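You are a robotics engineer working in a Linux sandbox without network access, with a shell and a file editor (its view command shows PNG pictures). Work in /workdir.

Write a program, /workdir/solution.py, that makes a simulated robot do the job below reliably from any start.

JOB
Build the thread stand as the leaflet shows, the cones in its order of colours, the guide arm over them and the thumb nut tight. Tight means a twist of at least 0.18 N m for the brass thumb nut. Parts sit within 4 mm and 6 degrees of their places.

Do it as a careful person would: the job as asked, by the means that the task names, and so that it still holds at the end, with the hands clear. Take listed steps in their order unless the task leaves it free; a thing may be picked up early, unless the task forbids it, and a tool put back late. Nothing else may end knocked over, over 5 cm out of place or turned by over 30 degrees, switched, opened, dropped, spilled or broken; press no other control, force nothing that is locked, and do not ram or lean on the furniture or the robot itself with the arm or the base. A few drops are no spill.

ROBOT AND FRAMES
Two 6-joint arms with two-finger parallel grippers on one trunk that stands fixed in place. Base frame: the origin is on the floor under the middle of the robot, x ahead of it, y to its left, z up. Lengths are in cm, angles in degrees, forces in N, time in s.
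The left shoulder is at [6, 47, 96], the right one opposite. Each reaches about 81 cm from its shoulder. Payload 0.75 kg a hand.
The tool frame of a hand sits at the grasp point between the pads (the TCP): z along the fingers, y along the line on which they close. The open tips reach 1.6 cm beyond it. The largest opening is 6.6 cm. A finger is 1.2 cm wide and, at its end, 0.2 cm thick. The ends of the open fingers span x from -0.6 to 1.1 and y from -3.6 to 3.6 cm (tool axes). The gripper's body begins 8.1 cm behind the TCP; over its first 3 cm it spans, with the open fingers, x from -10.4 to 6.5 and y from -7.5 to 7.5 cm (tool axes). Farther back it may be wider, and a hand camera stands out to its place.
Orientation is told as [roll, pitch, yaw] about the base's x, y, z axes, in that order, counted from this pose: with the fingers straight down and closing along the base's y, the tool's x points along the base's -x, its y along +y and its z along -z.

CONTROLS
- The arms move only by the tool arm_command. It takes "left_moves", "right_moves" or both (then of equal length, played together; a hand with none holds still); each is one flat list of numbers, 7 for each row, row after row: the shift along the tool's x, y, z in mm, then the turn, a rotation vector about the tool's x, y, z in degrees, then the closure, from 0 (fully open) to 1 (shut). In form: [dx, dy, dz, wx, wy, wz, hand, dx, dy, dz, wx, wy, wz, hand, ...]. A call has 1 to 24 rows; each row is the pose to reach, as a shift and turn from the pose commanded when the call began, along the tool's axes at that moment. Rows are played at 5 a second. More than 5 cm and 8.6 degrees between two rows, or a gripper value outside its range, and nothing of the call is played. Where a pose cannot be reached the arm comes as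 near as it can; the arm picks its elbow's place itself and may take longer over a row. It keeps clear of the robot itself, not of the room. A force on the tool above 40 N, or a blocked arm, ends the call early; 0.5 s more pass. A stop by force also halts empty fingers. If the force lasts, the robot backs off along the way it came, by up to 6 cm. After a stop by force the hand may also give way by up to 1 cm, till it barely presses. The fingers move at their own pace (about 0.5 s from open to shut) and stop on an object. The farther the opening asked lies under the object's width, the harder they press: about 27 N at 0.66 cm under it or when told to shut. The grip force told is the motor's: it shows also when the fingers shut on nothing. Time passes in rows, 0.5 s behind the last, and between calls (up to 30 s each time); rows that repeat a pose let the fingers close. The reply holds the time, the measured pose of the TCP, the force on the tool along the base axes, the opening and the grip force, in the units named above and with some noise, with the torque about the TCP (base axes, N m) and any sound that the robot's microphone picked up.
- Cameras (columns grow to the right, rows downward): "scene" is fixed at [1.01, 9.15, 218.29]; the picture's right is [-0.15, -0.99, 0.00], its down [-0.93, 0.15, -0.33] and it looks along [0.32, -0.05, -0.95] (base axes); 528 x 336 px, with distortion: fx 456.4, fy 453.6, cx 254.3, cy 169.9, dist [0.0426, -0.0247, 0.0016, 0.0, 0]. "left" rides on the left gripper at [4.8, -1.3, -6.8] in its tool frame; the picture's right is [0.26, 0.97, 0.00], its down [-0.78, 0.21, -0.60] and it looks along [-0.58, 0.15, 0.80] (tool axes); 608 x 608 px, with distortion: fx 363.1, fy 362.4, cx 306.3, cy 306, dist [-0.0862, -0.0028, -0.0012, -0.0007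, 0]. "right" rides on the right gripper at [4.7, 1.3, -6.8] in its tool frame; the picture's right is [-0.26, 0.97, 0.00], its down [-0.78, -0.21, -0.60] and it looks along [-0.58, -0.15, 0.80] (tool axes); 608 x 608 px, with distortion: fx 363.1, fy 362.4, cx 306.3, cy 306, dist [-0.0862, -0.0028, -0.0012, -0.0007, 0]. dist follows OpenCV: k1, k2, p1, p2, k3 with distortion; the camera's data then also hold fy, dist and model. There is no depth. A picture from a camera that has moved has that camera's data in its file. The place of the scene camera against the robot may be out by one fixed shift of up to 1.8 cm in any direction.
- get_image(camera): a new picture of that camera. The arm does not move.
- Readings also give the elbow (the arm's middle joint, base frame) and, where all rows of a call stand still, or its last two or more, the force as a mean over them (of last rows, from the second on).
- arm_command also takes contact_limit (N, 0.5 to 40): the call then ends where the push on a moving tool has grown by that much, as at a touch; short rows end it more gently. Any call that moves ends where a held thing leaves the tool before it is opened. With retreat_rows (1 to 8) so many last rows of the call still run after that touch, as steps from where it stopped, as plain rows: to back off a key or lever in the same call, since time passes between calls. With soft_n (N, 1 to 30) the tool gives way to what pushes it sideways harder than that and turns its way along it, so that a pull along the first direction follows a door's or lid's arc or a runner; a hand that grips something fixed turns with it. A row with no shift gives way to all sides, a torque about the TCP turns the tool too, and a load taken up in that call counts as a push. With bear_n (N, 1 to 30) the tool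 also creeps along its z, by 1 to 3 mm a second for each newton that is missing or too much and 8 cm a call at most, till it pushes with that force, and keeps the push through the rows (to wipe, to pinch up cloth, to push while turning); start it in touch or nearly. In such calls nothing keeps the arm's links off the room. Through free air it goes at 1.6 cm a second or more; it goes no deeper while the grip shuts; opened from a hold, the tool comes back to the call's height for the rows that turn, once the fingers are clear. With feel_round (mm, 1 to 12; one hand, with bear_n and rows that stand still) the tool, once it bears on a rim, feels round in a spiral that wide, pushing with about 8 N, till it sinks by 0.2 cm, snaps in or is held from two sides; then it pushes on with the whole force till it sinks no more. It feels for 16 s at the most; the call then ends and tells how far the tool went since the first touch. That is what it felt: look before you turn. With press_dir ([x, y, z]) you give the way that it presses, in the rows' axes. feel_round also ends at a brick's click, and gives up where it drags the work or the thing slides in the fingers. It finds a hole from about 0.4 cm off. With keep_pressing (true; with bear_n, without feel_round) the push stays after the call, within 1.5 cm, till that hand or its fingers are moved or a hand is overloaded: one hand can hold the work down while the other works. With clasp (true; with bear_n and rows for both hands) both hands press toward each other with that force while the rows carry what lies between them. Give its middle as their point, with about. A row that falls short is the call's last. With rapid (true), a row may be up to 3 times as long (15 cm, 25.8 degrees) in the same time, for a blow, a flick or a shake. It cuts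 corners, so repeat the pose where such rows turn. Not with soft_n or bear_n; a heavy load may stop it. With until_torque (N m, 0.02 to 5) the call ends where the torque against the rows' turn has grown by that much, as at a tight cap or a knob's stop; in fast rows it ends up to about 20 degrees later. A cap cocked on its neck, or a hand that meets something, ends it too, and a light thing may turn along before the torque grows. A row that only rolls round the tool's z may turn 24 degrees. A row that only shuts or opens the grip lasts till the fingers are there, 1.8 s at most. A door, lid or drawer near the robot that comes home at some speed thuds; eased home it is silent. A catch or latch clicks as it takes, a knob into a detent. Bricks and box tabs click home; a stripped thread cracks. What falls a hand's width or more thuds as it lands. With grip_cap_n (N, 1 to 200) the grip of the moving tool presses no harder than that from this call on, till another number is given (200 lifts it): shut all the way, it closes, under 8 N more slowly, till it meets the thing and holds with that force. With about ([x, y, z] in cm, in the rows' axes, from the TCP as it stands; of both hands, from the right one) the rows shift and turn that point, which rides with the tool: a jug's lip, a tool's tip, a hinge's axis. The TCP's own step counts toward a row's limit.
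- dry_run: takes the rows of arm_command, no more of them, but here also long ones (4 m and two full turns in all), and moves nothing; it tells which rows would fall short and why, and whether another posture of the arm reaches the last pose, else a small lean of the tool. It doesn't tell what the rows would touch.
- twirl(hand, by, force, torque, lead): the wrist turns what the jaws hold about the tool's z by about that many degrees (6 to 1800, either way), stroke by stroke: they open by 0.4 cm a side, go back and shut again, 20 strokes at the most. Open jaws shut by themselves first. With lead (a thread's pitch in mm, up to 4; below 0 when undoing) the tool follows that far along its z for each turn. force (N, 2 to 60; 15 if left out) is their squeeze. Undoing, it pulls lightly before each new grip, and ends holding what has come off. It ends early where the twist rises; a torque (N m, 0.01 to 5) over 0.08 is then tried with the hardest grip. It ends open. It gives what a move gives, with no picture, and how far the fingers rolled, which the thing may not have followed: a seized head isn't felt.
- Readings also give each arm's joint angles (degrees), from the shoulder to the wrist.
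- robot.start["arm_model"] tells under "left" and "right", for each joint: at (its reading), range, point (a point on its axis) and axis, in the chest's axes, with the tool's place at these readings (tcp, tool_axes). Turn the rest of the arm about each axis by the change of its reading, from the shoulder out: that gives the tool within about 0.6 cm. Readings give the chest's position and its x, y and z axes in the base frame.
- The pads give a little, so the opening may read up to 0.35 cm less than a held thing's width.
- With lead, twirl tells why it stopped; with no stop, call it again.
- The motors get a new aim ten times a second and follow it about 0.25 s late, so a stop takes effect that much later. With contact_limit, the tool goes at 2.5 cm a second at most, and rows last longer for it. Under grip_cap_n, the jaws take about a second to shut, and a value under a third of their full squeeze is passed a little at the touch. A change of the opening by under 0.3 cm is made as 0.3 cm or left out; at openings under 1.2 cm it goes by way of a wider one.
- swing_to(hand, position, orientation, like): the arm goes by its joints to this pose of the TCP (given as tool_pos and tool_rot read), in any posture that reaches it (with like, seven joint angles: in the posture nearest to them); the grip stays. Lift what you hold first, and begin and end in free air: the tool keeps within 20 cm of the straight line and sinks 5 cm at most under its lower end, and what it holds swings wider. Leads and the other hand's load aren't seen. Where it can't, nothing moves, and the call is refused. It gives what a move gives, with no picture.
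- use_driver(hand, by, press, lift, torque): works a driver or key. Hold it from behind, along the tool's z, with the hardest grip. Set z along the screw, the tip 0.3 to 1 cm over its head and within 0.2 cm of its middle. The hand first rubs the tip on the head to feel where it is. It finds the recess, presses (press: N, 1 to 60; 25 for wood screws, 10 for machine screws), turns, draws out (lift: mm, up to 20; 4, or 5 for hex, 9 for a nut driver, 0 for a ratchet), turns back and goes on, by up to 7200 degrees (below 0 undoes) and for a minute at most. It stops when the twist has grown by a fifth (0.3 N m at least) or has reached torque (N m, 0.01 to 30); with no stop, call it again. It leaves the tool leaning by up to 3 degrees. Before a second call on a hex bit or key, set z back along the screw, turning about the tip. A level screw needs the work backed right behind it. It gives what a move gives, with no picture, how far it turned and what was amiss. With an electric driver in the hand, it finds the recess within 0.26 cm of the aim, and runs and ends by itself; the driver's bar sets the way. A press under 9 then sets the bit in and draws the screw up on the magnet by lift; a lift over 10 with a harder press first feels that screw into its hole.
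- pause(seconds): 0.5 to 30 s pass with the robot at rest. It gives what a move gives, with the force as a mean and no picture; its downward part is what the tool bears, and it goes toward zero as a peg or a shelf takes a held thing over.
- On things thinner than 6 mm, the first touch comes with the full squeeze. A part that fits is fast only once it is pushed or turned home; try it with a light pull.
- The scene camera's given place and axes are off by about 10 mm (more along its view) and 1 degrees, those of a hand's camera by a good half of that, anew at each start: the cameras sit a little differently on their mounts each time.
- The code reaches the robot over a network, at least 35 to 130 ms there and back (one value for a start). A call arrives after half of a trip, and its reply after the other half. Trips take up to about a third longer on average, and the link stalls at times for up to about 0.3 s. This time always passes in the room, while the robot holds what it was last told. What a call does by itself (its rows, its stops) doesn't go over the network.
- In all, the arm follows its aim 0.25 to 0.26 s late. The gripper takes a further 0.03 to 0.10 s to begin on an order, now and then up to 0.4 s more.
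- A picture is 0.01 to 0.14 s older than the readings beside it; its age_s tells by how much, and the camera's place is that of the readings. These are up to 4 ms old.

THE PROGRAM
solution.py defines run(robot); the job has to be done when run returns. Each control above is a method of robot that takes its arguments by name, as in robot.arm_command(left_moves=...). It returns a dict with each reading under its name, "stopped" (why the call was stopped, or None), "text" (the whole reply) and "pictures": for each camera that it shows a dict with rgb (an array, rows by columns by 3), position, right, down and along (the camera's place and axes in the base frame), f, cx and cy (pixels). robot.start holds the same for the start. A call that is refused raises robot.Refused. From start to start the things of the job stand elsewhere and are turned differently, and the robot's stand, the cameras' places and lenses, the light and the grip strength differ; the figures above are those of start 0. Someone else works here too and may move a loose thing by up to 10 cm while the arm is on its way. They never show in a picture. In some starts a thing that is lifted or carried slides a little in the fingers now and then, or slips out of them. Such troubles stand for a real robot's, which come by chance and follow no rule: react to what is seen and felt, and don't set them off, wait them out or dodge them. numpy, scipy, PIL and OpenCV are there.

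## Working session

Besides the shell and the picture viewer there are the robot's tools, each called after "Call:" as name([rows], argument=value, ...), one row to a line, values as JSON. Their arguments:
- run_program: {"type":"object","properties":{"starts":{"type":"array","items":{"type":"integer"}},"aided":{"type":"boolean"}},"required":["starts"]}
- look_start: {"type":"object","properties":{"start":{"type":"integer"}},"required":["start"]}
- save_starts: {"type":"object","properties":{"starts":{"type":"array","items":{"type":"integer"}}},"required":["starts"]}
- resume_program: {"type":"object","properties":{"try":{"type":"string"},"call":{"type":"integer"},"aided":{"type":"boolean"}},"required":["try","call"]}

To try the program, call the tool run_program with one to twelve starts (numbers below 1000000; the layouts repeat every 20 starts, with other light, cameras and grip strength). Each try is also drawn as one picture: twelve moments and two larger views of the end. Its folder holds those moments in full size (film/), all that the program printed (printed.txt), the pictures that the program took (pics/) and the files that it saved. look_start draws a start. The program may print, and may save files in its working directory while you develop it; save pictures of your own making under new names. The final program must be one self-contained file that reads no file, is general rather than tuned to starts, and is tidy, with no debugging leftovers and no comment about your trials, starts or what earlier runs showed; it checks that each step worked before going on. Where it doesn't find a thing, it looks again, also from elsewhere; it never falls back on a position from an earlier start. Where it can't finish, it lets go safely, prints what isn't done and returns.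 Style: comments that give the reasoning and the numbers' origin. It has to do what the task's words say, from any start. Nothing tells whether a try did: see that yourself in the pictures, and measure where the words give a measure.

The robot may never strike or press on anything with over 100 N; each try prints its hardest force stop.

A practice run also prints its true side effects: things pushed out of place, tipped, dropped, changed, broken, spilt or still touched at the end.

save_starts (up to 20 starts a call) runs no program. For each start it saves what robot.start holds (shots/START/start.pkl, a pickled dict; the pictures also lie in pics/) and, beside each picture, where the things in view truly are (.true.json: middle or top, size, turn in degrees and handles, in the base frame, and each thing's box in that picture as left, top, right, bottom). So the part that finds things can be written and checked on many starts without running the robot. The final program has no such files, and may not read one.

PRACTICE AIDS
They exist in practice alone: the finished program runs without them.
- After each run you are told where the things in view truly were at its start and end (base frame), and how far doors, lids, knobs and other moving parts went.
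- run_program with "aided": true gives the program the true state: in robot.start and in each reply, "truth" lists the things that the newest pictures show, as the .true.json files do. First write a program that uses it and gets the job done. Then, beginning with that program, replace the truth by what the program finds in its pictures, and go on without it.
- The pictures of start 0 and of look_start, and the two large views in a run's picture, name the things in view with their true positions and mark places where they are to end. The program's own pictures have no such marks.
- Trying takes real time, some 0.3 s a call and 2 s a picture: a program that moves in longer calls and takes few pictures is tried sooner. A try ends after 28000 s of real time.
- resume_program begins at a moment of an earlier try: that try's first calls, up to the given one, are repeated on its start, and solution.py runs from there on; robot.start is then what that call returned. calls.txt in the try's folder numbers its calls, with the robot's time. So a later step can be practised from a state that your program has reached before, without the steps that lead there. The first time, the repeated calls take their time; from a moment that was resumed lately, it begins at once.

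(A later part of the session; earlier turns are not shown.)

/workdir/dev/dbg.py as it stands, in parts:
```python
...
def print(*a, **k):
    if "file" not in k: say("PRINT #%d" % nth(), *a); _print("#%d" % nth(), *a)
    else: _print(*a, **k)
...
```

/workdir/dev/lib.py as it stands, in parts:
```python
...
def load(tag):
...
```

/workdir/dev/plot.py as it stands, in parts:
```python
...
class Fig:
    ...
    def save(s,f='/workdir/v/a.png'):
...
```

Call:
run_program(starts=[220,221,222,223,224,225,226,227,228,229])

```text
start 220: the program ran to its end; ended at 1863 s after 1286 calls; force stops 0; side effects: none; picture: runs/042_start220/film.png
truly, at the start (base frame, cm): spindle middle [60.0, -20.0, 79.3], turned -90.0 degrees; cone dish middle [42.0, 20.7, 74.8], turned -111.0 degrees; tapered sleeve middle [40.0, 11.0, 75.6], turned 34.0 degrees; overlock cone middle [53.8, 30.5, 79.0], turned 179.0 degrees; cone dish middle [52.2, 22.1, 74.8], turned 146.0 degrees; tapered sleeve middle [39.1, -9.7, 75.6], turned 115.0 degrees; overlock cone middle [69.3, 30.7, 79.0], turned 25.0 degrees; cone dish middle [60.9, 20.5, 74.8], turned -90.0 degrees; tapered sleeve middle [45.4, 0.5, 75.6], turned 5.0 degrees; overlock cone middle [46.1, 32.0, 79.0], turned -91.0 degrees; square mast middle [60.0, -34.5, 85.6], turned -90.0 degrees; thread guide arm middle [45.7, -25.4, 74.9], turned -53.0 degrees; brass thumb nut middle [46.0, -9.4, 74.7], turned 38.0 degrees
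truly, at the end (base frame, cm): cone dish middle [54.6, 9.5, 78.0], turned -106.0 degrees; overlock cone middle [54.5, 9.4, 82.5], turned 161.0 degrees; cone dish middle [54.5, -9.6, 78.0], turned 42.0 degrees; overlock cone middle [54.5, -0.1, 82.5], turned -4.0 degrees; cone dish middle [54.5, 0.0, 78.0], turned -158.0 degrees; overlock cone middle [54.7, -9.5, 82.5], turned -121.0 degrees; square mast middle [60.4, 0.0, 86.0], turned -90.0 degrees; thread guide arm middle [57.5, 0.1, 94.9], turned -92.0 degrees; brass thumb nut middle [60.2, 0.0, 96.5], turned -8.0 degrees
truly, parts that move: light switch rocker turns from -7 (shut) to 7 (open) degrees: 7 at the start, 7 to 7 on the way, 7 at the end
the thumb nut holds a twist of 0.20 N m
the thread stand is built

start 221: the program ran to its end; ended at 1391 s after 892 calls; force stops 0; side effects: none; picture: runs/042_start221/film.png
truly, at the start (base frame, cm): spindle middle [50.0, -25.0, 79.3], turned -90.0 degrees; cone dish middle [30.1, 15.9, 74.8], turned -172.0 degrees; tapered sleeve middle [27.2, 24.7, 75.6], turned -106.0 degrees; overlock cone middle [41.7, 26.7, 79.0], turned -18.0 degrees; spindle middle [50.0, -29.5, 79.3], turned -90.0 degrees; cone dish middle [39.1, 14.1, 74.8], turned -161.0 degrees; tapered sleeve middle [29.7, 4.7, 75.6], turned -28.0 degrees; overlock cone middle [62.7, 27.4, 79.0], turned 112.0 degrees; spindle middle [50.0, -34.0, 79.3], turned -90.0 degrees; cone dish middle [37.5, -0.3, 74.8], turned -108.0 degrees; tapered sleeve middle [46.8, 13.4, 75.6], turned -64.0 degrees; overlock cone middle [33.7, 24.3, 79.0], turned -96.0 degrees; square mast middle [50.0, -39.5, 85.6], turned -90.0 degrees; thread guide arm middle [40.6, -32.5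, 74.9], turned -102.0 degrees; brass thumb nut middle [33.4, -10.1, 74.7], turned 111.0 degrees; thread stand leaflet middle [64.5, -7.1, 87.3], turned -89.0 degrees
truly, at the end (base frame, cm): cone dish middle [44.5, -5.0, 78.0], turned 161.0 degrees; overlock cone middle [44.3, 4.4, 82.5], turned -36.0 degrees; cone dish middle [44.5, 4.5, 78.0], turned 96.0 degrees; overlock cone middle [44.4, -5.1, 82.5], turned 77.0 degrees; cone dish middle [44.5, -14.5, 78.0], turned -76.0 degrees; overlock cone middle [44.4, -14.7, 82.5], turned -127.0 degrees; square mast middle [50.4, -5.0, 86.0], turned -90.0 degrees; thread guide arm middle [47.5, -4.9, 94.9], turned -91.0 degrees; brass thumb nut middle [50.3, -5.0, 96.5], turned 82.0 degrees
the dish isn't where it was
the thumb nut holds a twist of 0.35 N m
the thread stand is built

start 222: the program ran to its end; ended at 1418 s after 913 calls; force stops 0; side effects: none; picture: runs/042_start222/film.png
truly, at the start (base frame, cm): spindle middle [55.0, -25.0, 79.3], turned -90.0 degrees; cone dish middle [35.6, 16.0, 74.8], turned -105.0 degrees; tapered sleeve middle [37.7, 8.3, 75.6], turned 40.0 degrees; overlock cone middle [51.6, 27.2, 79.0], turned -91.0 degrees; spindle middle [55.0, -29.5, 79.3], turned -90.0 degrees; cone dish middle [45.8, 11.8, 74.8], turned 36.0 degrees; tapered sleeve middle [42.7, -2.4, 75.6], turned -169.0 degrees; overlock cone middle [65.9, 26.5, 79.0], turned -68.0 degrees; spindle middle [55.0, -34.0, 79.3], turned -90.0 degrees; cone dish middle [55.1, 14.7, 74.8], turned -84.0 degrees; tapered sleeve middle [35.4, -19.3, 75.6], turned -134.0 degrees; overlock cone middle [42.1, 26.3, 79.0], turned -7.0 degrees; square mast middle [55.0, -39.5, 85.6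], turned -90.0 degrees; thread guide arm middle [44.9, -27.7, 74.9], turned -84.0 degrees; brass thumb nut middle [37.1, 0.1, 74.7], turned -61.0 degrees; thread stand leaflet middle [70.1, -1.2, 87.3], turned -91.0 degrees
truly, at the end (base frame, cm): cone dish middle [49.5, -14.5, 78.0], turned -146.0 degrees; overlock cone middle [49.5, 4.5, 82.5], turned -112.0 degrees; cone dish middle [49.5, -5.0, 78.0], turned 40.0 degrees; overlock cone middle [49.6, -4.9, 82.5], turned -99.0 degrees; cone dish middle [49.6, 4.5, 78.0], turned 160.0 degrees; overlock cone middle [49.6, -14.6, 82.5], turned -32.0 degrees; square mast middle [55.4, -5.0, 86.0], turned -90.0 degrees; thread guide arm middle [52.5, -4.9, 94.9], turned -92.0 degrees; brass thumb nut middle [55.2, -5.0, 96.5], turned -93.0 degrees
truly, parts that move: light switch rocker turns from -7 (shut) to 7 (open) degrees: 7 at the start, 7 to 7 on the way, 7 at the end
the dish isn't where it was
the thumb nut holds a twist of 0.37 N m
the thread stand is built

start 223: the program ran to its end; ended at 1592 s after 1057 calls; force stops 0; side effects: none; picture: runs/042_start223/film.png
truly, at the start (base frame, cm): spindle middle [60.0, -20.0, 79.3], turned -90.0 degrees; cone dish middle [37.1, 10.9, 74.8], turned 164.0 degrees; tapered sleeve middle [46.4, 5.0, 75.6], turned -175.0 degrees; overlock cone middle [54.6, 36.5, 79.0], turned -105.0 degrees; spindle middle [60.0, -24.5, 79.3], turned -90.0 degrees; cone dish middle [43.6, 20.8, 74.8], turned 179.0 degrees; tapered sleeve middle [38.1, 0.0, 75.6], turned -109.0 degrees; overlock cone middle [76.9, 24.5, 79.0], turned 128.0 degrees; spindle middle [60.0, -29.0, 79.3], turned -90.0 degrees; cone dish middle [66.5,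 20.4, 74.8], turned -73.0 degrees; tapered sleeve middle [46.2, -4.0, 75.6], turned 45.0 degrees; overlock cone middle [41.5, 30.8, 79.0], turned 89.0 degrees; square mast middle [60.0, -34.5, 85.6], turned -90.0 degrees; thread guide arm middle [48.4, -34.2, 74.9], turned -73.0 degrees; brass thumb nut middle [51.1, 17.7, 74.7], turned -170.0 degrees
truly, at the end (base frame, cm): cone dish middle [54.6, -9.5, 78.0], turned 140.0 degrees; overlock cone middle [54.4, 9.5, 82.5], turned -131.0 degrees; cone dish middle [54.4, 9.5, 78.0], turned 176.0 degrees; overlock cone middle [54.4, 0.0, 82.5], turned 126.0 degrees; cone dish middle [54.6, -0.1, 78.0], turned -93.0 degrees; overlock cone middle [54.6, -9.3, 82.5], turned 88.0 degrees; square mast middle [60.4, 0.0, 86.0], turned -91.0 degrees; thread guide arm middle [57.7, 0.1, 94.9], turned -92.0 degrees; brass thumb nut middle [60.4, 0.0, 96.5], turned 168.0 degrees
truly, parts that move: light switch rocker turns from -7 (shut) to 7 (open) degrees: 7 at the start, 7 to 7 on the way, 7 at the end
the leaflet's colours can't be read
the guide arm slipped out of the right hand
the thumb nut holds a twist of 0.34 N m
the thread stand is built

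start 224: the program ran to its end; ended at 1309 s after 845 calls; force stops 0; side effects: none; picture: runs/042_start224/film.png
truly, at the start (base frame, cm): spindle middle [50.0, -20.0, 79.3], turned -90.0 degrees; cone dish middle [32.0, 10.9, 74.8], turned -96.0 degrees; tapered sleeve middle [33.2, -11.3, 75.6], turned -33.0 degrees; overlock cone middle [44.3, 31.0, 79.0], turned -143.0 degrees; spindle middle [50.0, -24.5, 79.3], turned -90.0 degrees; cone dish middle [40.3, 16.5, 74.8], turned 1.0 degrees; tapered sleeve middle [30.0, -0.2, 75.6], turned 149.0 degrees; overlock cone middle [52.6, 31.7, 79.0], turned -88.0 degrees; spindle middle [50.0, -29.0, 79.3], turned -90.0 degrees; cone dish middle [48.5, 18.8, 74.8], turned -11.0 degrees; tapered sleeve middle [27.1, -17.0, 75.6], turned -10.0 degrees; overlock cone middle [30.3, 20.4, 79.0], turned -62.0 degrees; square mast middle [50.0, -34.5, 85.6], turned -90.0 degrees; thread guide arm middle [38.1, -28.3, 74.9], turned -97.0 degrees; brass thumb nut middle [31.4, -5.4, 74.7], turned -179.0 degrees
truly, at the end (base frame, cm): cone dish middle [44.6, -9.5, 78.0], turned -117.0 degrees; overlock cone middle [44.5, 9.6, 82.5], turned -163.0 degrees; cone dish middle [44.6, 0.0, 78.0], turned 17.0 degrees; overlock cone middle [44.6, 0.0, 82.5], turned -121.0 degrees; cone dish middle [44.5, 9.6, 78.0], turned -21.0 degrees; overlock cone middle [44.6, -9.5, 82.5], turned -95.0 degrees; square mast middle [50.4, 0.0, 86.0], turned -1.0 degrees; thread guide arm middle [47.6, 0.1, 94.9], turned -92.0 degrees; brass thumb nut middle [50.3, 0.0, 96.5], turned -165.0 degrees
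the thumb nut holds a twist of 0.40 N m
the thread stand is built

start 225: the program ran to its end; ended at 1298 s after 885 calls; force stops 0; side effects: none; picture: runs/042_start225/film.png
truly, at the start (base frame, cm): spindle middle [50.0, -15.0, 79.3], turned -90.0 degrees; cone dish middle [29.7, 16.6, 74.8], turned 21.0 degrees; tapered sleeve middle [29.7, -0.8, 75.6], turned 111.0 degrees; overlock cone middle [41.8, 35.5, 79.0], turned -167.0 degrees; spindle middle [50.0, -19.5, 79.3], turned -90.0 degrees; cone dish middle [32.8, 27.9, 74.8], turned -18.0 degrees; tapered sleeve middle [35.5, 9.1, 75.6], turned 74.0 degrees; overlock cone middle [61.3, 36.0, 79.0], turned -81.0 degrees; spindle middle [50.0, -24.0, 79.3], turned -90.0 degrees; cone dish middle [46.2, 26.4, 74.8], turned -71.0 degrees; tapered sleeve middle [29.6, 8.0, 75.6], turned 112.0 degrees; overlock cone middle [31.4, 37.1, 79.0], turned -2.0 degrees; square mast middle [50.0, -29.5, 85.6], turned -90.0 degrees; thread guide arm middle [34.5, -19.1, 74.9], turned 27.0 degrees; brass thumb nut middle [51.1, -7.9, 74.7], turned 66.0 degrees; thread stand leaflet middle [64.7, 9.0, 87.3], turned -90.0 degrees
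truly, at the end (base frame, cm): cone dish middle [44.6, -4.5, 78.0], turned 0.0 degrees; overlock cone middle [44.5, 14.5, 82.5], turned 171.0 degrees; cone dish middle [44.5, 14.5, 78.0], turned -33.0 degrees; overlock cone middle [44.4, 5.0, 82.5], turned -105.0 degrees; cone dish middle [44.5, 5.0, 78.0], turned -92.0 degrees; overlock cone middle [44.6, -4.5, 82.5], turned 4.0 degrees; square mast middle [50.4, 5.0, 86.0], turned 90.0 degrees; thread guide arm middle [47.6, 5.1, 94.9], turned -91.0 degrees; brass thumb nut middle [50.3, 5.0, 96.5], turned 128.0 degrees
the thumb nut holds a twist of 0.36 N m
the thread stand is built

start 226: the program ran to its end; ended at 1487 s after 937 calls; force stops 0; side effects: none; picture: runs/042_start226/film.png
truly, at the start (base frame, cm): spindle middle [55.0, -15.0, 79.3], turned -90.0 degrees; cone dish middle [35.4, 23.9, 74.8], turned -97.0 degrees; tapered sleeve middle [35.3, -7.1, 75.6], turned -22.0 degrees; overlock cone middle [51.1, 35.5, 79.0], turned 16.0 degrees; spindle middle [55.0, -19.5, 79.3], turned -90.0 degrees; cone dish middle [49.5, 26.1, 74.8], turned -88.0 degrees; tapered sleeve middle [37.2, -0.2, 75.6], turned -96.0 degrees; overlock cone middle [70.3, 32.4, 79.0], turned -118.0 degrees; spindle middle [55.0, -24.0, 79.3], turned -90.0 degrees; cone dish middle [35.7, 14.4, 74.8], turned -179.0 degrees; tapered sleeve middle [49.2, -28.8, 75.6], turned -34.0 degrees; overlock cone middle [40.3, 36.2, 79.0], turned 156.0 degrees; square mast middle [55.0, -29.5, 85.6], turned -90.0 degrees; thread guide arm middle [69.1, -31.5, 74.9], turned 94.0 degrees; brass thumb nut middle [43.0, -37.1, 74.7], turned 25.0 degrees; thread stand leaflet middle [69.3, 4.6, 87.3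], turned -89.0 degrees
truly, at the end (base frame, cm): cone dish middle [49.6, 14.5, 78.0], turned -96.0 degrees; overlock cone middle [49.6, 14.4, 82.5], turned -6.0 degrees; cone dish middle [49.6, -4.5, 78.0], turned -150.0 degrees; overlock cone middle [49.4, 5.0, 82.5], turned -136.0 degrees; cone dish middle [49.6, 4.9, 78.0], turned -174.0 degrees; overlock cone middle [49.5, -4.5, 82.5], turned 148.0 degrees; square mast middle [55.4, 5.0, 86.0], turned -90.0 degrees; thread guide arm middle [52.5, 5.1, 94.9], turned -92.0 degrees; brass thumb nut middle [55.3, 5.0, 96.5], turned 47.0 degrees
truly, parts that move: light switch rocker turns from -7 (shut) to 7 (open) degrees: 7 at the start, 7 to 7 on the way, 7 at the end
no clear way for the right arm; trying again
the thumb nut holds a twist of 0.32 N m
the thread stand is built

start 227: the program ran to its end; ended at 1455 s after 953 calls; force stops 0; side effects: none; picture: runs/042_start227/film.png
truly, at the start (base frame, cm): spindle middle [50.0, -25.0, 79.3], turned -90.0 degrees; cone dish middle [40.7, 25.6, 74.8], turned 0.0 degrees; tapered sleeve middle [33.4, 9.5, 75.6], turned -97.0 degrees; overlock cone middle [65.4, 26.2, 79.0], turned -110.0 degrees; spindle middle [50.0, -29.5, 79.3], turned -90.0 degrees; cone dish middle [42.3, 15.4, 74.8], turned -21.0 degrees; tapered sleeve middle [32.6, -14.4, 75.6], turned 167.0 degrees; overlock cone middle [51.6, 26.8, 79.0], turned -92.0 degrees; spindle middle [50.0, -34.0, 79.3], turned -90.0 degrees; cone dish middle [50.9, 15.5, 74.8], turned -90.0 degrees; tapered sleeve middle [32.5, -5.3, 75.6], turned -111.0 degrees; overlock cone middle [32.1, 20.8, 79.0], turned -104.0 degrees; square mast middle [50.0, -39.5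, 85.6], turned -90.0 degrees; thread guide arm middle [39.7, -29.8, 74.9], turned -80.0 degrees; brass thumb nut middle [29.6, -31.4, 74.7], turned -159.0 degrees; thread stand leaflet middle [64.7, -1.0, 87.3], turned -90.0 degrees
truly, at the end (base frame, cm): cone dish middle [44.6, -14.5, 78.0], turned -46.0 degrees; overlock cone middle [44.6, 4.4, 82.5], turned -126.0 degrees; cone dish middle [44.6, 4.4, 78.0], turned -27.0 degrees; overlock cone middle [44.6, -4.9, 82.5], turned -122.0 degrees; cone dish middle [44.5, -5.1, 78.0], turned -133.0 degrees; overlock cone middle [44.6, -14.4, 82.5], turned -104.0 degrees; square mast middle [50.4, -5.0, 86.0], turned -91.0 degrees; thread guide arm middle [47.6, -4.9, 94.9], turned -92.0 degrees; brass thumb nut middle [50.4, -5.0, 96.5], turned -135.0 degrees
the thumb nut holds a twist of 0.34 N m
the thread stand is built

start 228: the program ran to its end; ended at 1396 s after 884 calls; force stops 0; side effects: none; picture: runs/042_start228/film.png
truly, at the start (base frame, cm): spindle middle [50.0, -20.0, 79.3], turned -90.0 degrees; cone dish middle [31.7, 20.3, 74.8], turned 81.0 degrees; tapered sleeve middle [33.1, 8.8, 75.6], turned 61.0 degrees; overlock cone middle [43.2, 29.7, 79.0], turned -90.0 degrees; spindle middle [50.0, -24.5, 79.3], turned -90.0 degrees; cone dish middle [42.0, 20.9, 74.8], turned -9.0 degrees; tapered sleeve middle [33.8, -19.1, 75.6], turned 34.0 degrees; overlock cone middle [62.0, 30.2, 79.0], turned -85.0 degrees; spindle middle [50.0, -29.0, 79.3], turned -90.0 degrees; cone dish middle [50.1, 20.6, 74.8], turned -87.0 degrees; tapered sleeve middle [28.5, -5.3, 75.6], turned -94.0 degrees; overlock cone middle [34.8, 33.9, 79.0], turned -137.0 degrees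; square mast middle [50.0, -34.5, 85.6], turned -90.0 degrees; thread guide arm middle [34.6, -32.8, 74.9], turned 145.0 degrees; brass thumb nut middle [34.2, -5.9, 74.7], turned -89.0 degrees; thread stand leaflet middle [64.7, 4.0, 87.3], turned -90.0 degrees
truly, at the end (base frame, cm): cone dish middle [44.5, 0.0, 78.0], turned 76.0 degrees; overlock cone middle [44.6, 9.7, 82.5], turned -109.0 degrees; cone dish middle [44.5, -9.5, 78.0], turned -67.0 degrees; overlock cone middle [44.4, -0.1, 82.5], turned -117.0 degrees; cone dish middle [44.5, 9.5, 78.0], turned -101.0 degrees; overlock cone middle [44.6, -9.5, 82.5], turned -143.0 degrees; square mast middle [50.4, 0.0, 86.0], turned -1.0 degrees; thread guide arm middle [47.6, 0.1, 94.9], turned -92.0 degrees; brass thumb nut middle [50.3, 0.0, 96.5], turned -101.0 degrees
truly, parts that move: light switch rocker turns from -7 (shut) to 7 (open) degrees: 7 at the start, 7 to 7 on the way, 7 at the end
the cone isn't where it was
the thumb nut holds a twist of 0.40 N m
the thread stand is built

start 229: the program ran to its end; ended at 1427 s after 888 calls; force stops 0; side effects: none; picture: runs/042_start229/film.png
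truly, at the start (base frame, cm): spindle middle [50.0, -20.0, 79.3], turned -90.0 degrees; cone dish middle [32.4, 20.4, 74.8], turned -57.0 degrees; tapered sleeve middle [36.9, 10.9, 75.6], turned 67.0 degrees; overlock cone middle [42.1, 30.5, 79.0], turned -79.0 degrees; spindle middle [50.0, -24.5, 79.3], turned -90.0 degrees; cone dish middle [42.2, 21.3, 74.8], turned -19.0 degrees; tapered sleeve middle [32.1, -2.9, 75.6], turned -77.0 degrees; overlock cone middle [52.7, 32.5, 79.0], turned 60.0 degrees; spindle middle [50.0, -29.0, 79.3], turned -90.0 degrees; cone dish middle [50.9, 20.5, 74.8], turned -90.0 degrees; tapered sleeve middle [36.0, -10.1, 75.6], turned 17.0 degrees; overlock cone middle [30.5, 31.8, 79.0], turned -91.0 degrees; square mast middle [50.0, -34.5, 85.6], turned -90.0 degrees; thread guide arm middle [38.2, -25.5, 74.9], turned 84.0 degrees; brass thumb nut middle [29.6, 8.5, 74.7], turned -142.0 degrees; thread stand leaflet middle [64.7, 4.0, 87.3], turned -90.0 degrees
truly, at the end (base frame, cm): cone dish middle [44.5, 0.0, 78.0], turned -63.0 degrees; overlock cone middle [44.5, 9.4, 82.5], turned -99.0 degrees; cone dish middle [44.5, 9.5, 78.0], turned -24.0 degrees; overlock cone middle [44.4, 0.2, 82.5], turned 26.0 degrees; cone dish middle [44.5, -9.5, 78.0], turned -166.0 degrees; overlock cone middle [44.3, -9.5, 82.5], turned -139.0 degrees; square mast middle [50.4, 0.0, 86.0], turned -1.0 degrees; thread guide arm middle [47.6, 0.0, 94.9], turned -92.0 degrees; brass thumb nut middle [50.3, 0.0, 96.5], turned 151.0 degrees
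the thumb nut holds a twist of 0.34 N m
the thread stand is built
```

```bash
cd /workdir; cat src/*.py | diff - solution.py && echo same; cat dev/fin.py | head -30; python dev/fin.py 042; ls runs/042_start220 | head; ls runs/042_start220/pics | wc -l; ls runs/042_start220/pics | sed -n '1,3p;$p'
```

```text
same
"""Montage of the last look-over pictures of a batch. usage: fin.py TAG"""
import sys,glob,os
from PIL import Image,ImageDraw
ds=sorted(glob.glob('/workdir/runs/%s_start*'%sys.argv[1]))+sum([sorted(glob.glob('/workdir/runs/%s_start*'%t)) for t in sys.argv[2:]],[])
W=400; out=Image.new('RGB',(W*4,W*((len(ds)+3)//4)))
for i,d in enumerate(ds):
    fs=sorted([f for f in glob.glob(d+'/pics/*.png') if not os.path.basename(f).startswith('000')],key=lambda f:int(os.path.basename(f).split('_')[0]))
    im=Image.open(fs[-2]).convert('RGB').rotate(180).resize((W,W)); ImageDraw.Draw(im).text((4,4),d.split('start')[1],fill=(255,255,0))
    out.paste(im,(W*(i%4),W*(i//4)))
out.save('/workdir/v/a.png')
calls.txt
film
film.png
pics
printed.txt
solution.py
770
000_left.json
000_left.png
000_right.json
998_right.png
```

View /workdir/v/a.png

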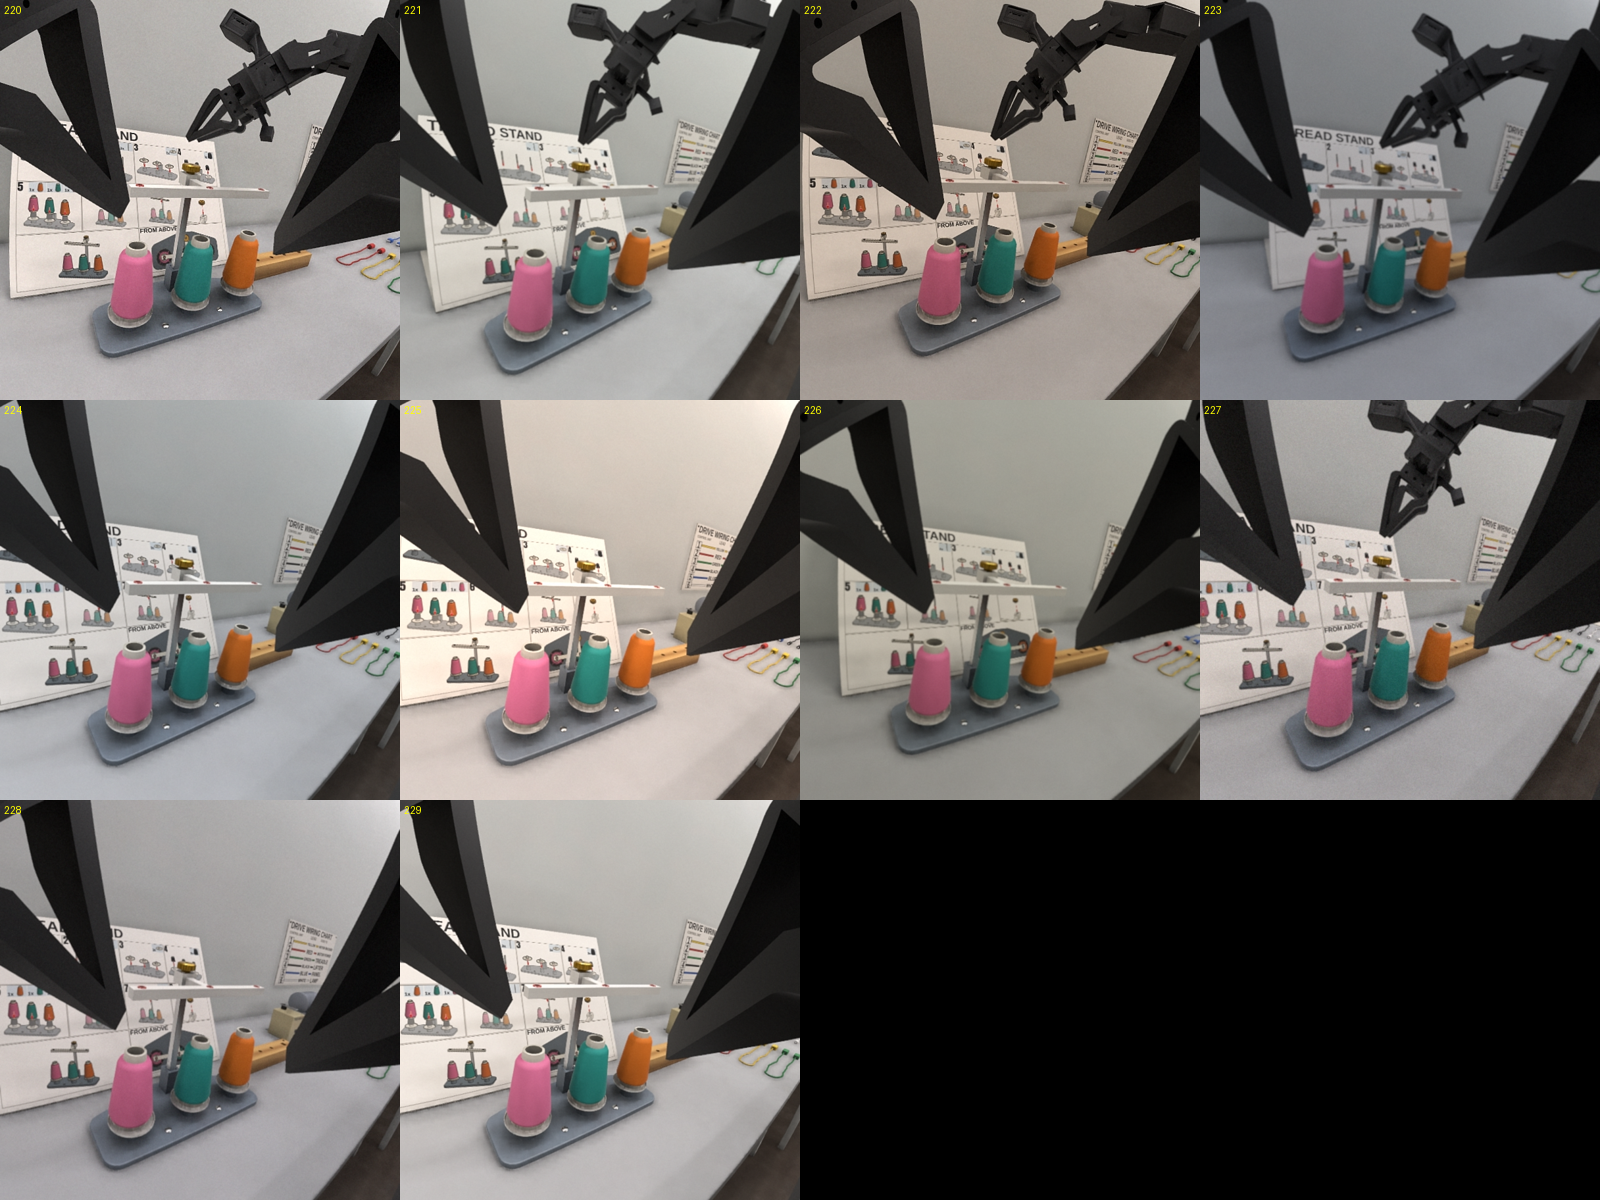

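```bash
cd /workdir; head -5 runs/042_start220/calls.txt | cut -c1-250; echo ...; for s in 220 221 222 223 224 225 226 227 228 229; do echo $s $(ls runs/042_start$s/pics | wc -l) $(wc -l < runs/042_start$s/calls.txt); done; tail -5 runs/042_start220/calls.txt | cut -c1-250
```

```text
1 2.0 s arm_command
2 3.2 s arm_command
3 5.8 s swing_to
4 7.3 s swing_to
5 7.4 s get_image
...
220 770 1283
221 574 891
222 596 910
223 652 1055
224 562 845
225 566 885
226 584 935
227 588 952
228 588 884
229 578 888
1279 1855.8 s swing_to
1280 1858.3 s swing_to
1281 1860.1 s arm_command
1282 1860.2 s get_image
1283 1863.0 s swing_to
```

```bash
cd /workdir; cat dev/m0.py; cat dev/mk.sh; grep -n "Spanner\|twist" dev/dbg.py | head -20; python - <<'E'
import json,glob,os,numpy as np
d='runs/042_start220/pics/'
fs=sorted(glob.glob(d+'*.json'),key=lambda f:int(os.path.basename(f).split('_')[0]))
print(json.load(open(fs[-5])).keys())
print(' '.join(os.path.basename(f)[:-5].replace('_left','L').replace('_right','R') for f in fs[-150:]))
E
```

```text
#!/bin/bash
cat /workdir/src/*.py /workdir/dev/dbg.py /workdir/dev/$1.py > /workdir/solution.py; python -m py_compile /workdir/solution.py
93:wrap(Spanner, "turn_to", after=lambda sp, r, *a: TW.append(r))
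99:wrap(Spanner, "stroke", after=lambda sp, r, first, idle: say("STROKE #%d" % nth(), first, "firm" if r else "    ", "gap %.2f" % sp.gap, np.array([t - i for t, i in zip(TW, idle[first:])]), "z%.2f" % sp.arm.miss(sp.at(sp.heading), PAD)[2], _true_nut()))
100:wrap(Spanner, "grip_at", after=lambda sp, r, m: (TW.clear(), say("   gripped #%d" % nth(), sp.arm.miss(sp.at(m), PAD)[:3])))
101:wrap(Spanner, "look", after=lambda sp, r: say("   look #%d skew %.1f" % (nth(), sp.hands.skew(sp.guide)), _true_nut(), sp.arm.miss(sp.at(sp.heading), PAD)[:3]))
102:wrap(Spanner, "straighten", after=lambda sp, r: r and say("SLACKENED #%d" % nth()))
103:wrap(Spanner, "screw_down", before=lambda sp: say("SPANNER", sp.arm.side, sp.tilt, sp.marks))
dict_keys(['position', 'right', 'down', 'along', 'f', 'cx', 'cy', 'fy', 'dist', 'model', 'age_s'])
588R 589L 593R 594L 596R 597L 601R 602L 606R 607L 612R 613L 615R 616L 618R 619L 622R 623L 629R 631R 636R 639R 648R 649L 653R 654L 658R 659L 661R 662L 664R 665L 669R 670L 674R 675L 679R 680L 682R 683L 686R 687L 689R 690L 693R 694L 697R 716R 725R 733R 741R 749R 758R 766R 774R 782R 790R 799R 807R 815R 823R 831R 840R 848R 856R 864R 872R 881R 889R 897R 905R 908R 916R 925R 933R 941R 949R 957R 966R 974R 982R 990R 998R 1006R 1015R 1023R 1031R 1039R 1047R 1055R 1063R 1072R 1080R 1088R 1096R 1098R 1106R 1108R 1116R 1125R 1127R 1135R 1137R 1145R 1147R 1155R 1157R 1165R 1167R 1175R 1177R 1186R 1194R 1196R 1204R 1206R 1214R 1217R 1220R 1228R 1230R 1233R 1236R 1244R 1246R 1249R 1252R 1259R 1261R 1264R 1267R 1275R 1277R 1280R 1288R 1290R 1293R 1296R 1304R 1306R 1314R 1316R 1319R 1322R 1330R 1332R 1335R 1343R 1347L 1351R
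```

```bash
cd /workdir; python - <<'E'
import glob,os
from PIL import Image,ImageDraw
d='runs/042_start223/pics/'
fs=sorted(glob.glob(d+'*.png'),key=lambda f:int(os.path.basename(f).split('_')[0]))
fs=[f for f in fs if 'scene' not in f][2:22]
W=320; out=Image.new('RGB',(W*5,W*4))
for i,f in enumerate(fs):
    im=Image.open(f).convert('RGB').rotate(180).resize((W,W)); ImageDraw.Draw(im).text((4,4),os.path.basename(f),fill=(255,255,0))
    out.paste(im,(W*(i%5),W*(i//5)))
out.save('v/b.png')
E
```

```text
(no output)
```

View /workdir/v/b.png

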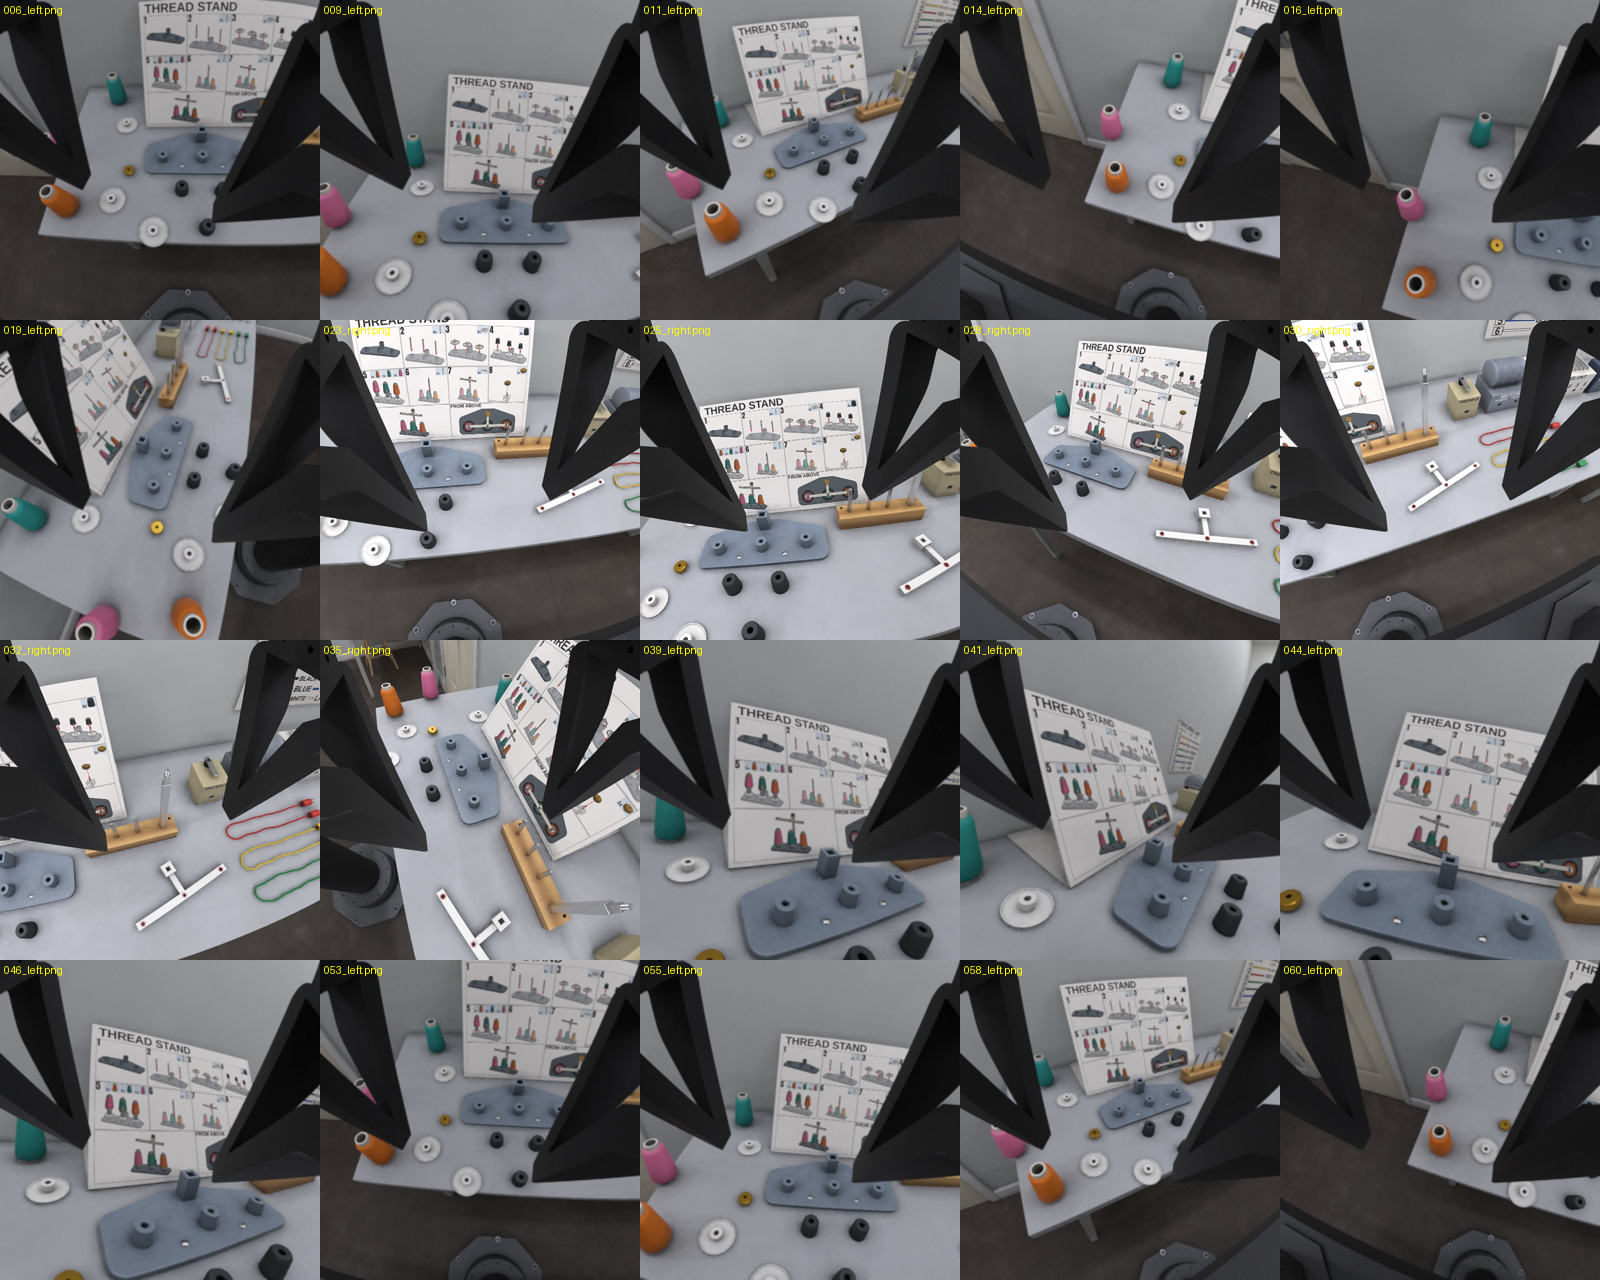

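```bash
cd /workdir/dev; ./mk.sh m0; sed -n 1,60p dbg.py | cut -c1-220; echo; sed -n 1,40p rp.py | cut -c1-200
```

```text
import pickle, time, traceback, os
np.set_printoptions(precision=2, suppress=True, linewidth=200)
LOG = open("dbg.txt", "w")
def say(*a): print(*a, file=LOG, flush=True)
class Rec:
    def __init__(self, robot):
        self._r = robot; self.start = robot.start; self.Refused = robot.Refused; self.pics = 0
        self.log = [("start", {}, self._strip(robot.start))]
    def _strip(self, r):
        r = dict(r)
        if r.get("pictures"): r["pictures"] = {c: {k: v for k, v in p.items() if k != "rgb"} for c, p in r["pictures"].items()}
        return r
    def __getattr__(self, name):
        f = getattr(self._r, name)
        def call(**kw):
            try: r = f(**kw)
            except self.Refused as e:
                self.log.append((name, kw, {"refused": str(e)})); say("REFUSED", name, e); raise
            self.log.append((name, kw, self._strip(r)))
            if r.get("stopped"): say("STOPPED", r["stopped"])
            snd = [l for l in r.get("text", "").splitlines() if "sound" in l.lower() or "heard" in l.lower()]
            if snd: say("SOUND", snd)
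            return r
        return call
REC = [None]
BASE_CALL = [0]
def nth(): return sum("refused" not in l[2] for l in REC[0].log) - 1 + BASE_CALL[0]
def wrap(cls, name, before=None, after=None):
    f = getattr(cls, name)
    def g(self, *a, **k):
        if before: before(self, *a, **k)
        try: r = f(self, *a, **k)
        except Trouble as e:
            if not getattr(e, "told", 0): e.told = 1; say("TROUBLE in", name, nth(), type(e).__name__, e)
            raise
        if after: after(self, r, *a, **k)
        return r
    setattr(cls, name, g)
def tag(t): return t if isinstance(t, str) else t.kind.name[:4] + str(t.slot.start // 6 - 8)
def dbg_overlay(shot):
    im = shot.view.rgb.astype(np.uint8)
    for t, f in shot.fits.items():
        if not hasattr(f, "edges"): continue
        ok = t in shot.seen or t == "fingers"
        for p, s in list(zip(f.edges.motion(f.place)[0], f.edges.support))[::2]:
            cv2.circle(im, tuple(np.round(p * 8).astype(int)), 5, ((0, 255, 0) if s > .4 else (255, 0, 0)) if ok else (0, 120, 255), -1, cv2.LINE_AA, 3)
    return np.ascontiguousarray(im[::-1, ::-1, ::-1])
SHOTS, LAST = [0], []
def after_take_in(sc, r, shot):
    LAST[:] = LAST[-1:] + [(shot, SHOTS[0] + 1)]
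    SHOTS[0] += 1; cv2.imwrite("o%03d.jpg" % SHOTS[0], dbg_overlay(shot), [cv2.IMWRITE_JPEG_QUALITY, 88])
    if not shot.arm.load and not any(a.load for a in sc.arms) or shot.missed: say("    o%d %s" % (SHOTS[0], shot.arm.side[0]), " ".join("%s%s %.2f/%.2f/%.0f/%.1f" % ("+" if t in shot.seen else "-", tag(t), f.support, f.c
        for t, f in shot.fits.items() if t != "fingers" and f.in_view and t in sc.things and (t.holder or t in shot.missed or (t in shot.seen and f.surprise > 3.5))))
wrap(Scene, "take_in", after=after_take_in)
def state(arm):
    r = [l[2] for l in REC[0].log[-4:] if "clock" in l[2] and arm.side + "_width" in l[2]]
    r = r[-1] if r else None
    return "" if r is None else "t%.0f F%s M%s w%.2f g%.0f" % (r["clock"], r[arm.side + "_wrist_force"], r[arm.side + "_torque"], r[arm.side + "_width"], r[arm.side + "_grasp_force"])
def after_line(arm, r, goal, *a, **k):
    m = arm.miss(goal, arm.load.place[:3, 3] if arm.load else PAD); say("   #%d line %s z%.1f miss" % (nth(), arm.side[0], goal[2, 3]), m[:3], m[3:] / DEG, state(arm))

"""Open-loop replay of perception from a snap. for job,shot,call,o in replay(run,snap,last): ..."""
from lib import *
import lib
class _U2(pickle.Unpickler):
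    def persistent_load(self,p): return None if p[0]=='robot' else GRIPS[vars(lib)[p[1]]][p[2]] if p[0]=='grip' else vars(lib)[p[1]]
    def find_class(self,m,n): return vars(lib)[n] if n in vars(lib) and isinstance(vars(lib)[n],type) and not m.startswith('numpy') else super().find_class(m,n)
KEY={NUT:"nut",GUIDE:"guide",SLEEVE:"sleeve",CONE:"overlock",DISH:"dish",SPINDLE:"spindle",MAST:"mast"}
def truth(r,kind,near):
    c=[x for x in r.get('truth') or [] if KEY[kind] in x['name']]
    if not c: return None
    x=min(c,key=lambda x:np.linalg.norm(np.array(x['centre'])-UP*74-near)); return np.array(x['centre'])-UP*74,x.get('tilt'),x.get('yaw')
def replay(run,snap,last,lose=None,base=0):
    log=[l for l in load(run) if 'refused' not in l[2]]
    job,arm,_,_,_,_,o=_U2(open(rundir(run)+'/snap/%d.pkl'%snap,'rb')).load()
    job.scene.__dict__.setdefault('corner',GRID[0,-1]); [t.__dict__.setdefault('ray',None) for t in job.scene.things]; thing=arm.load
    for call in range(snap+1,last+1):
        name,kw,r=log[call-base]
        if name=='get_image':
            a=job.arms[kw['camera']=='right']; o+=1
            shot=job.scene.develop(a,withrgb(r['pictures'][a.side])); shot.reply=r
            yield job,thing,shot,call,o
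        else:
            for a in job.arms: a.take_readings(r)
            if call==lose: job.let_fall(arm)
```

Call:
run_program(starts=[220,223])

```text
start 220: the program ran to its end; ended at 1542 s after 1062 calls; force stops 0; side effects: none; picture: runs/043_start220/film.png
truly, at the start (base frame, cm): spindle middle [60.0, -20.0, 79.3], turned -90.0 degrees; cone dish middle [42.0, 20.7, 74.8], turned -111.0 degrees; tapered sleeve middle [40.0, 11.0, 75.6], turned 34.0 degrees; overlock cone middle [53.8, 30.5, 79.0], turned 179.0 degrees; cone dish middle [52.2, 22.1, 74.8], turned 146.0 degrees; tapered sleeve middle [39.1, -9.7, 75.6], turned 115.0 degrees; overlock cone middle [69.3, 30.7, 79.0], turned 25.0 degrees; cone dish middle [60.9, 20.5, 74.8], turned -90.0 degrees; tapered sleeve middle [45.4, 0.5, 75.6], turned 5.0 degrees; overlock cone middle [46.1, 32.0, 79.0], turned -91.0 degrees; square mast middle [60.0, -34.5, 85.6], turned -90.0 degrees; thread guide arm middle [45.7, -25.4, 74.9], turned -53.0 degrees; brass thumb nut middle [46.0, -9.4, 74.7], turned 38.0 degrees
truly, at the end (base frame, cm): cone dish middle [54.5, 9.6, 78.0], turned -107.0 degrees; overlock cone middle [54.6, 9.7, 82.5], turned 161.0 degrees; cone dish middle [54.5, -9.5, 78.0], turned 41.0 degrees; overlock cone middle [54.7, 0.0, 82.5], turned 27.0 degrees; cone dish middle [54.6, 0.0, 78.0], turned -159.0 degrees; overlock cone middle [54.5, -9.5, 82.5], turned -121.0 degrees; square mast middle [60.4, 0.0, 86.0], turned -90.0 degrees; thread guide arm middle [57.5, 0.0, 94.9], turned -91.0 degrees; brass thumb nut middle [60.2, 0.0, 96.5], turned 0.0 degrees
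truly, parts that move: light switch rocker turns from -7 (shut) to 7 (open) degrees: 7 at the start, 7 to 7 on the way, 7 at the end
#392 the cone isn't where it was
#1052 the thumb nut holds a twist of 0.24 N m
#1059 the thread stand is built

start 223: the program ran to its end; ended at 1511 s after 1066 calls; force stops 0; side effects: none; picture: runs/043_start223/film.png
truly, at the start (base frame, cm): spindle middle [60.0, -20.0, 79.3], turned -90.0 degrees; cone dish middle [37.1, 10.9, 74.8], turned 164.0 degrees; tapered sleeve middle [46.4, 5.0, 75.6], turned -175.0 degrees; overlock cone middle [54.6, 36.5, 79.0], turned -105.0 degrees; spindle middle [60.0, -24.5, 79.3], turned -90.0 degrees; cone dish middle [43.6, 20.8, 74.8], turned 179.0 degrees; tapered sleeve middle [38.1, 0.0, 75.6], turned -109.0 degrees; overlock cone middle [76.9, 24.5, 79.0], turned 128.0 degrees; spindle middle [60.0, -29.0, 79.3], turned -90.0 degrees; cone dish middle [66.5, 20.4, 74.8], turned -73.0 degrees; tapered sleeve middle [46.2, -4.0, 75.6], turned 45.0 degrees; overlock cone middle [41.5, 30.8, 79.0], turned 89.0 degrees; square mast middle [60.0, -34.5, 85.6], turned -90.0 degrees; thread guide arm middle [48.4, -34.2, 74.9], turned -73.0 degrees; brass thumb nut middle [51.1, 17.7, 74.7], turned -170.0 degrees
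truly, at the end (base frame, cm): cone dish middle [54.6, -9.5, 78.0], turned 146.0 degrees; overlock cone middle [54.6, 9.7, 82.5], turned -137.0 degrees; cone dish middle [54.6, 9.5, 78.0], turned 171.0 degrees; overlock cone middle [54.4, 0.1, 82.5], turned 126.0 degrees; cone dish middle [54.6, 0.0, 78.0], turned -93.0 degrees; overlock cone middle [54.6, -9.4, 82.5], turned 88.0 degrees; square mast middle [60.4, 0.0, 86.0], turned -91.0 degrees; thread guide arm middle [57.6, 0.1, 94.9], turned -92.0 degrees; brass thumb nut middle [60.4, 0.0, 96.5], turned 167.0 degrees
truly, parts that move: light switch rocker turns from -7 (shut) to 7 (open) degrees: 7 at the start, 7 to 7 on the way, 7 at the end
#37 the leaflet's colours can't be read
#460 the cone slipped out of the left hand
#1058 the thumb nut holds a twist of 0.36 N m
#1065 the thread stand is built
```

```bash
cd /workdir; cat src/*.py > solution.py; cmp solution.py runs/042_start220/solution.py && echo "clean file restored"; grep -n "SPANNER\|firm\|SLACK" runs/043_start220/dbg.txt | cut -c1-150 | head -40; echo; head -40 runs/043_start223/dbg.txt | cut -c1-200
```

```text
clean file restored
729:SPANNER right 50 [64.9  52.65 40.4  28.15 15.9 ]
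1061:STROKE #1012 0 firm gap 0.07 [ 0.19 -0.02  0.11  0.22] z-0.04 None
1071:STROKE #1022 0 firm gap 0.04 [0.26 0.17 0.14 0.24] z0.02 None
1081:STROKE #1032 0 firm gap 0.02 [0.25 0.25 0.1  0.12] z-0.05 None
1091:STROKE #1040 0 firm gap 0.02 [0.07 0.3  0.04] z-0.70 None
1103:STROKE #1049 0 firm gap 0.01 [0.11 0.16 0.15] z-0.87 None

   #1 line l z33.0 miss [0.01 0.04 0.48] [-0.2  -0.23  0.01] t2 F[-6.4, 8.6, -5.9] M[-0.13, -0.14, 0.02] w6.60 g0
   #2 line r z33.0 miss [0.03 0.01 0.22] [-0.29 -0.32 -0.07] t4 F[-6.3, 4.7, -4.9] M[-0.14, -0.22, 0.04] w6.60 g0
   #3 swing r [ 39. -29. 113.   0.  95.  14.] miss [-0.44 -0.02 -0.05  0.31  0.09 -0.21]
   #4 swing l [ 53.  32.  39.   6. 114.  45.] miss [ 0.14  0.01  0.11 -0.23 -0.06 -0.07]
   #4 open l 6.6 t8 F[-8.2, 11.3, -6.4] M[-0.12, -0.2, 0.04] w6.60 g0
    o1 l 
   #6 swing l [ 57.  13.  79. -11.  74.  46.] miss [ 0.12 -0.16 -0.07 -0.15 -0.05  0.17]
   #6 open l 6.6 t13 F[5.6, -9.1, 4.1] M[0.16, 0.17, 0.02] w6.60 g0
    o2 l 
   #8 swing l [ 47. -11. 103.   4.  84.   8.] miss [ 0.09 -0.1  -0.11 -0.13 -0.04 -0.1 ]
   #8 open l 6.6 t16 F[4.3, -5.1, 1.7] M[-0.11, -0.16, 0.07] w6.60 g0
    o3 l 
   #10 swing l [ 33.   0.  83.  12. 106.  41.] miss [-0.04 -0.18  0.44  0.05 -0.46 -0.14]
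   #10 open l 6.6 t19 F[-5.8, 4.0, -4.1] M[-0.09, -0.17, 0.02] w6.60 g0
    o4 l 
   #12 swing l [ 21.  25.  49.   6. 110.  23.] miss [-0.1  -0.06  0.27  0.07 -0.03 -0.15]
   #12 open l 6.6 t22 F[-11.9, 4.0, -7.1] M[-0.15, -0.18, 0.04] w6.60 g0
    o5 l 
   #14 swing l [ 30.  31.  45.  -2. 108. -56.] miss [-0.04  0.28 -0.45  0.08  0.09  0.13]
   #14 open l 6.6 t25 F[-10.6, 6.6, -3.5] M[0.0, 0.12, 0.02] w6.60 g0
    o6 l 
   #16 swing l [ 39. -29. 114.   5.  95.  15.] miss [-0.06  0.15 -0.17  0.23  0.05  0.07]
   #17 swing r [ 53.  32.  40.   6. 114.  45.] miss [ 0.01 -0.1   0.01  0.11  0.16  0.26]
   #17 open r 6.6 t32 F[-7.9, -11.1, -7.3] M[0.14, -0.16, -0.06] w6.60 g0
    o7 r 
   #19 swing r [ 56.  12.  81. -13.  73.  46.] miss [ 0.07 -0.21  0.07 -0.23  0.07 -0.04]
   #19 open r 6.6 t35 F[6.6, 8.1, 3.6] M[-0.16, 0.19, -0.05] w6.60 g0
    o8 r 
   #21 swing r [ 46. -12. 103.   1.  83.   4.] miss [-0.01  0.08 -0.3   0.06  0.04 -0.01]
   #21 open r 6.6 t37 F[3.5, 5.3, 1.8] M[0.13, -0.21, -0.04] w6.60 g0
    o9 r 
   #23 swing r [ 32.  -1.  84.   9. 105.  37.] miss [ 0.06  0.16  0.03  0.02 -0.11 -0.07]
   #23 open r 6.6 t40 F[-6.0, -3.4, -5.5] M[0.08, -0.21, -0.04] w6.60 g0
    o10 r 
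   #25 swing r [ 21.  24.  51.   3. 109.  20.] miss [ 0.02 -0.04  0.26 -0.08  0.1  -0.12]
   #25 open r 6.6 t42 F[-11.8, -3.0, -6.8] M[0.06, -0.06, 0.01] w6.60 g0
    o11 r 
   #27 swing r [ 29.  30.  47.  -5. 107. -59.] miss [-0.   -0.06  0.16 -0.11 -0.18  0.32]
   #27 open r 6.6 t44 F[-9.7, -6.1, -4.8] M[-0.02, 0.22, -0.02] w6.60 g0
    o12 r 
```

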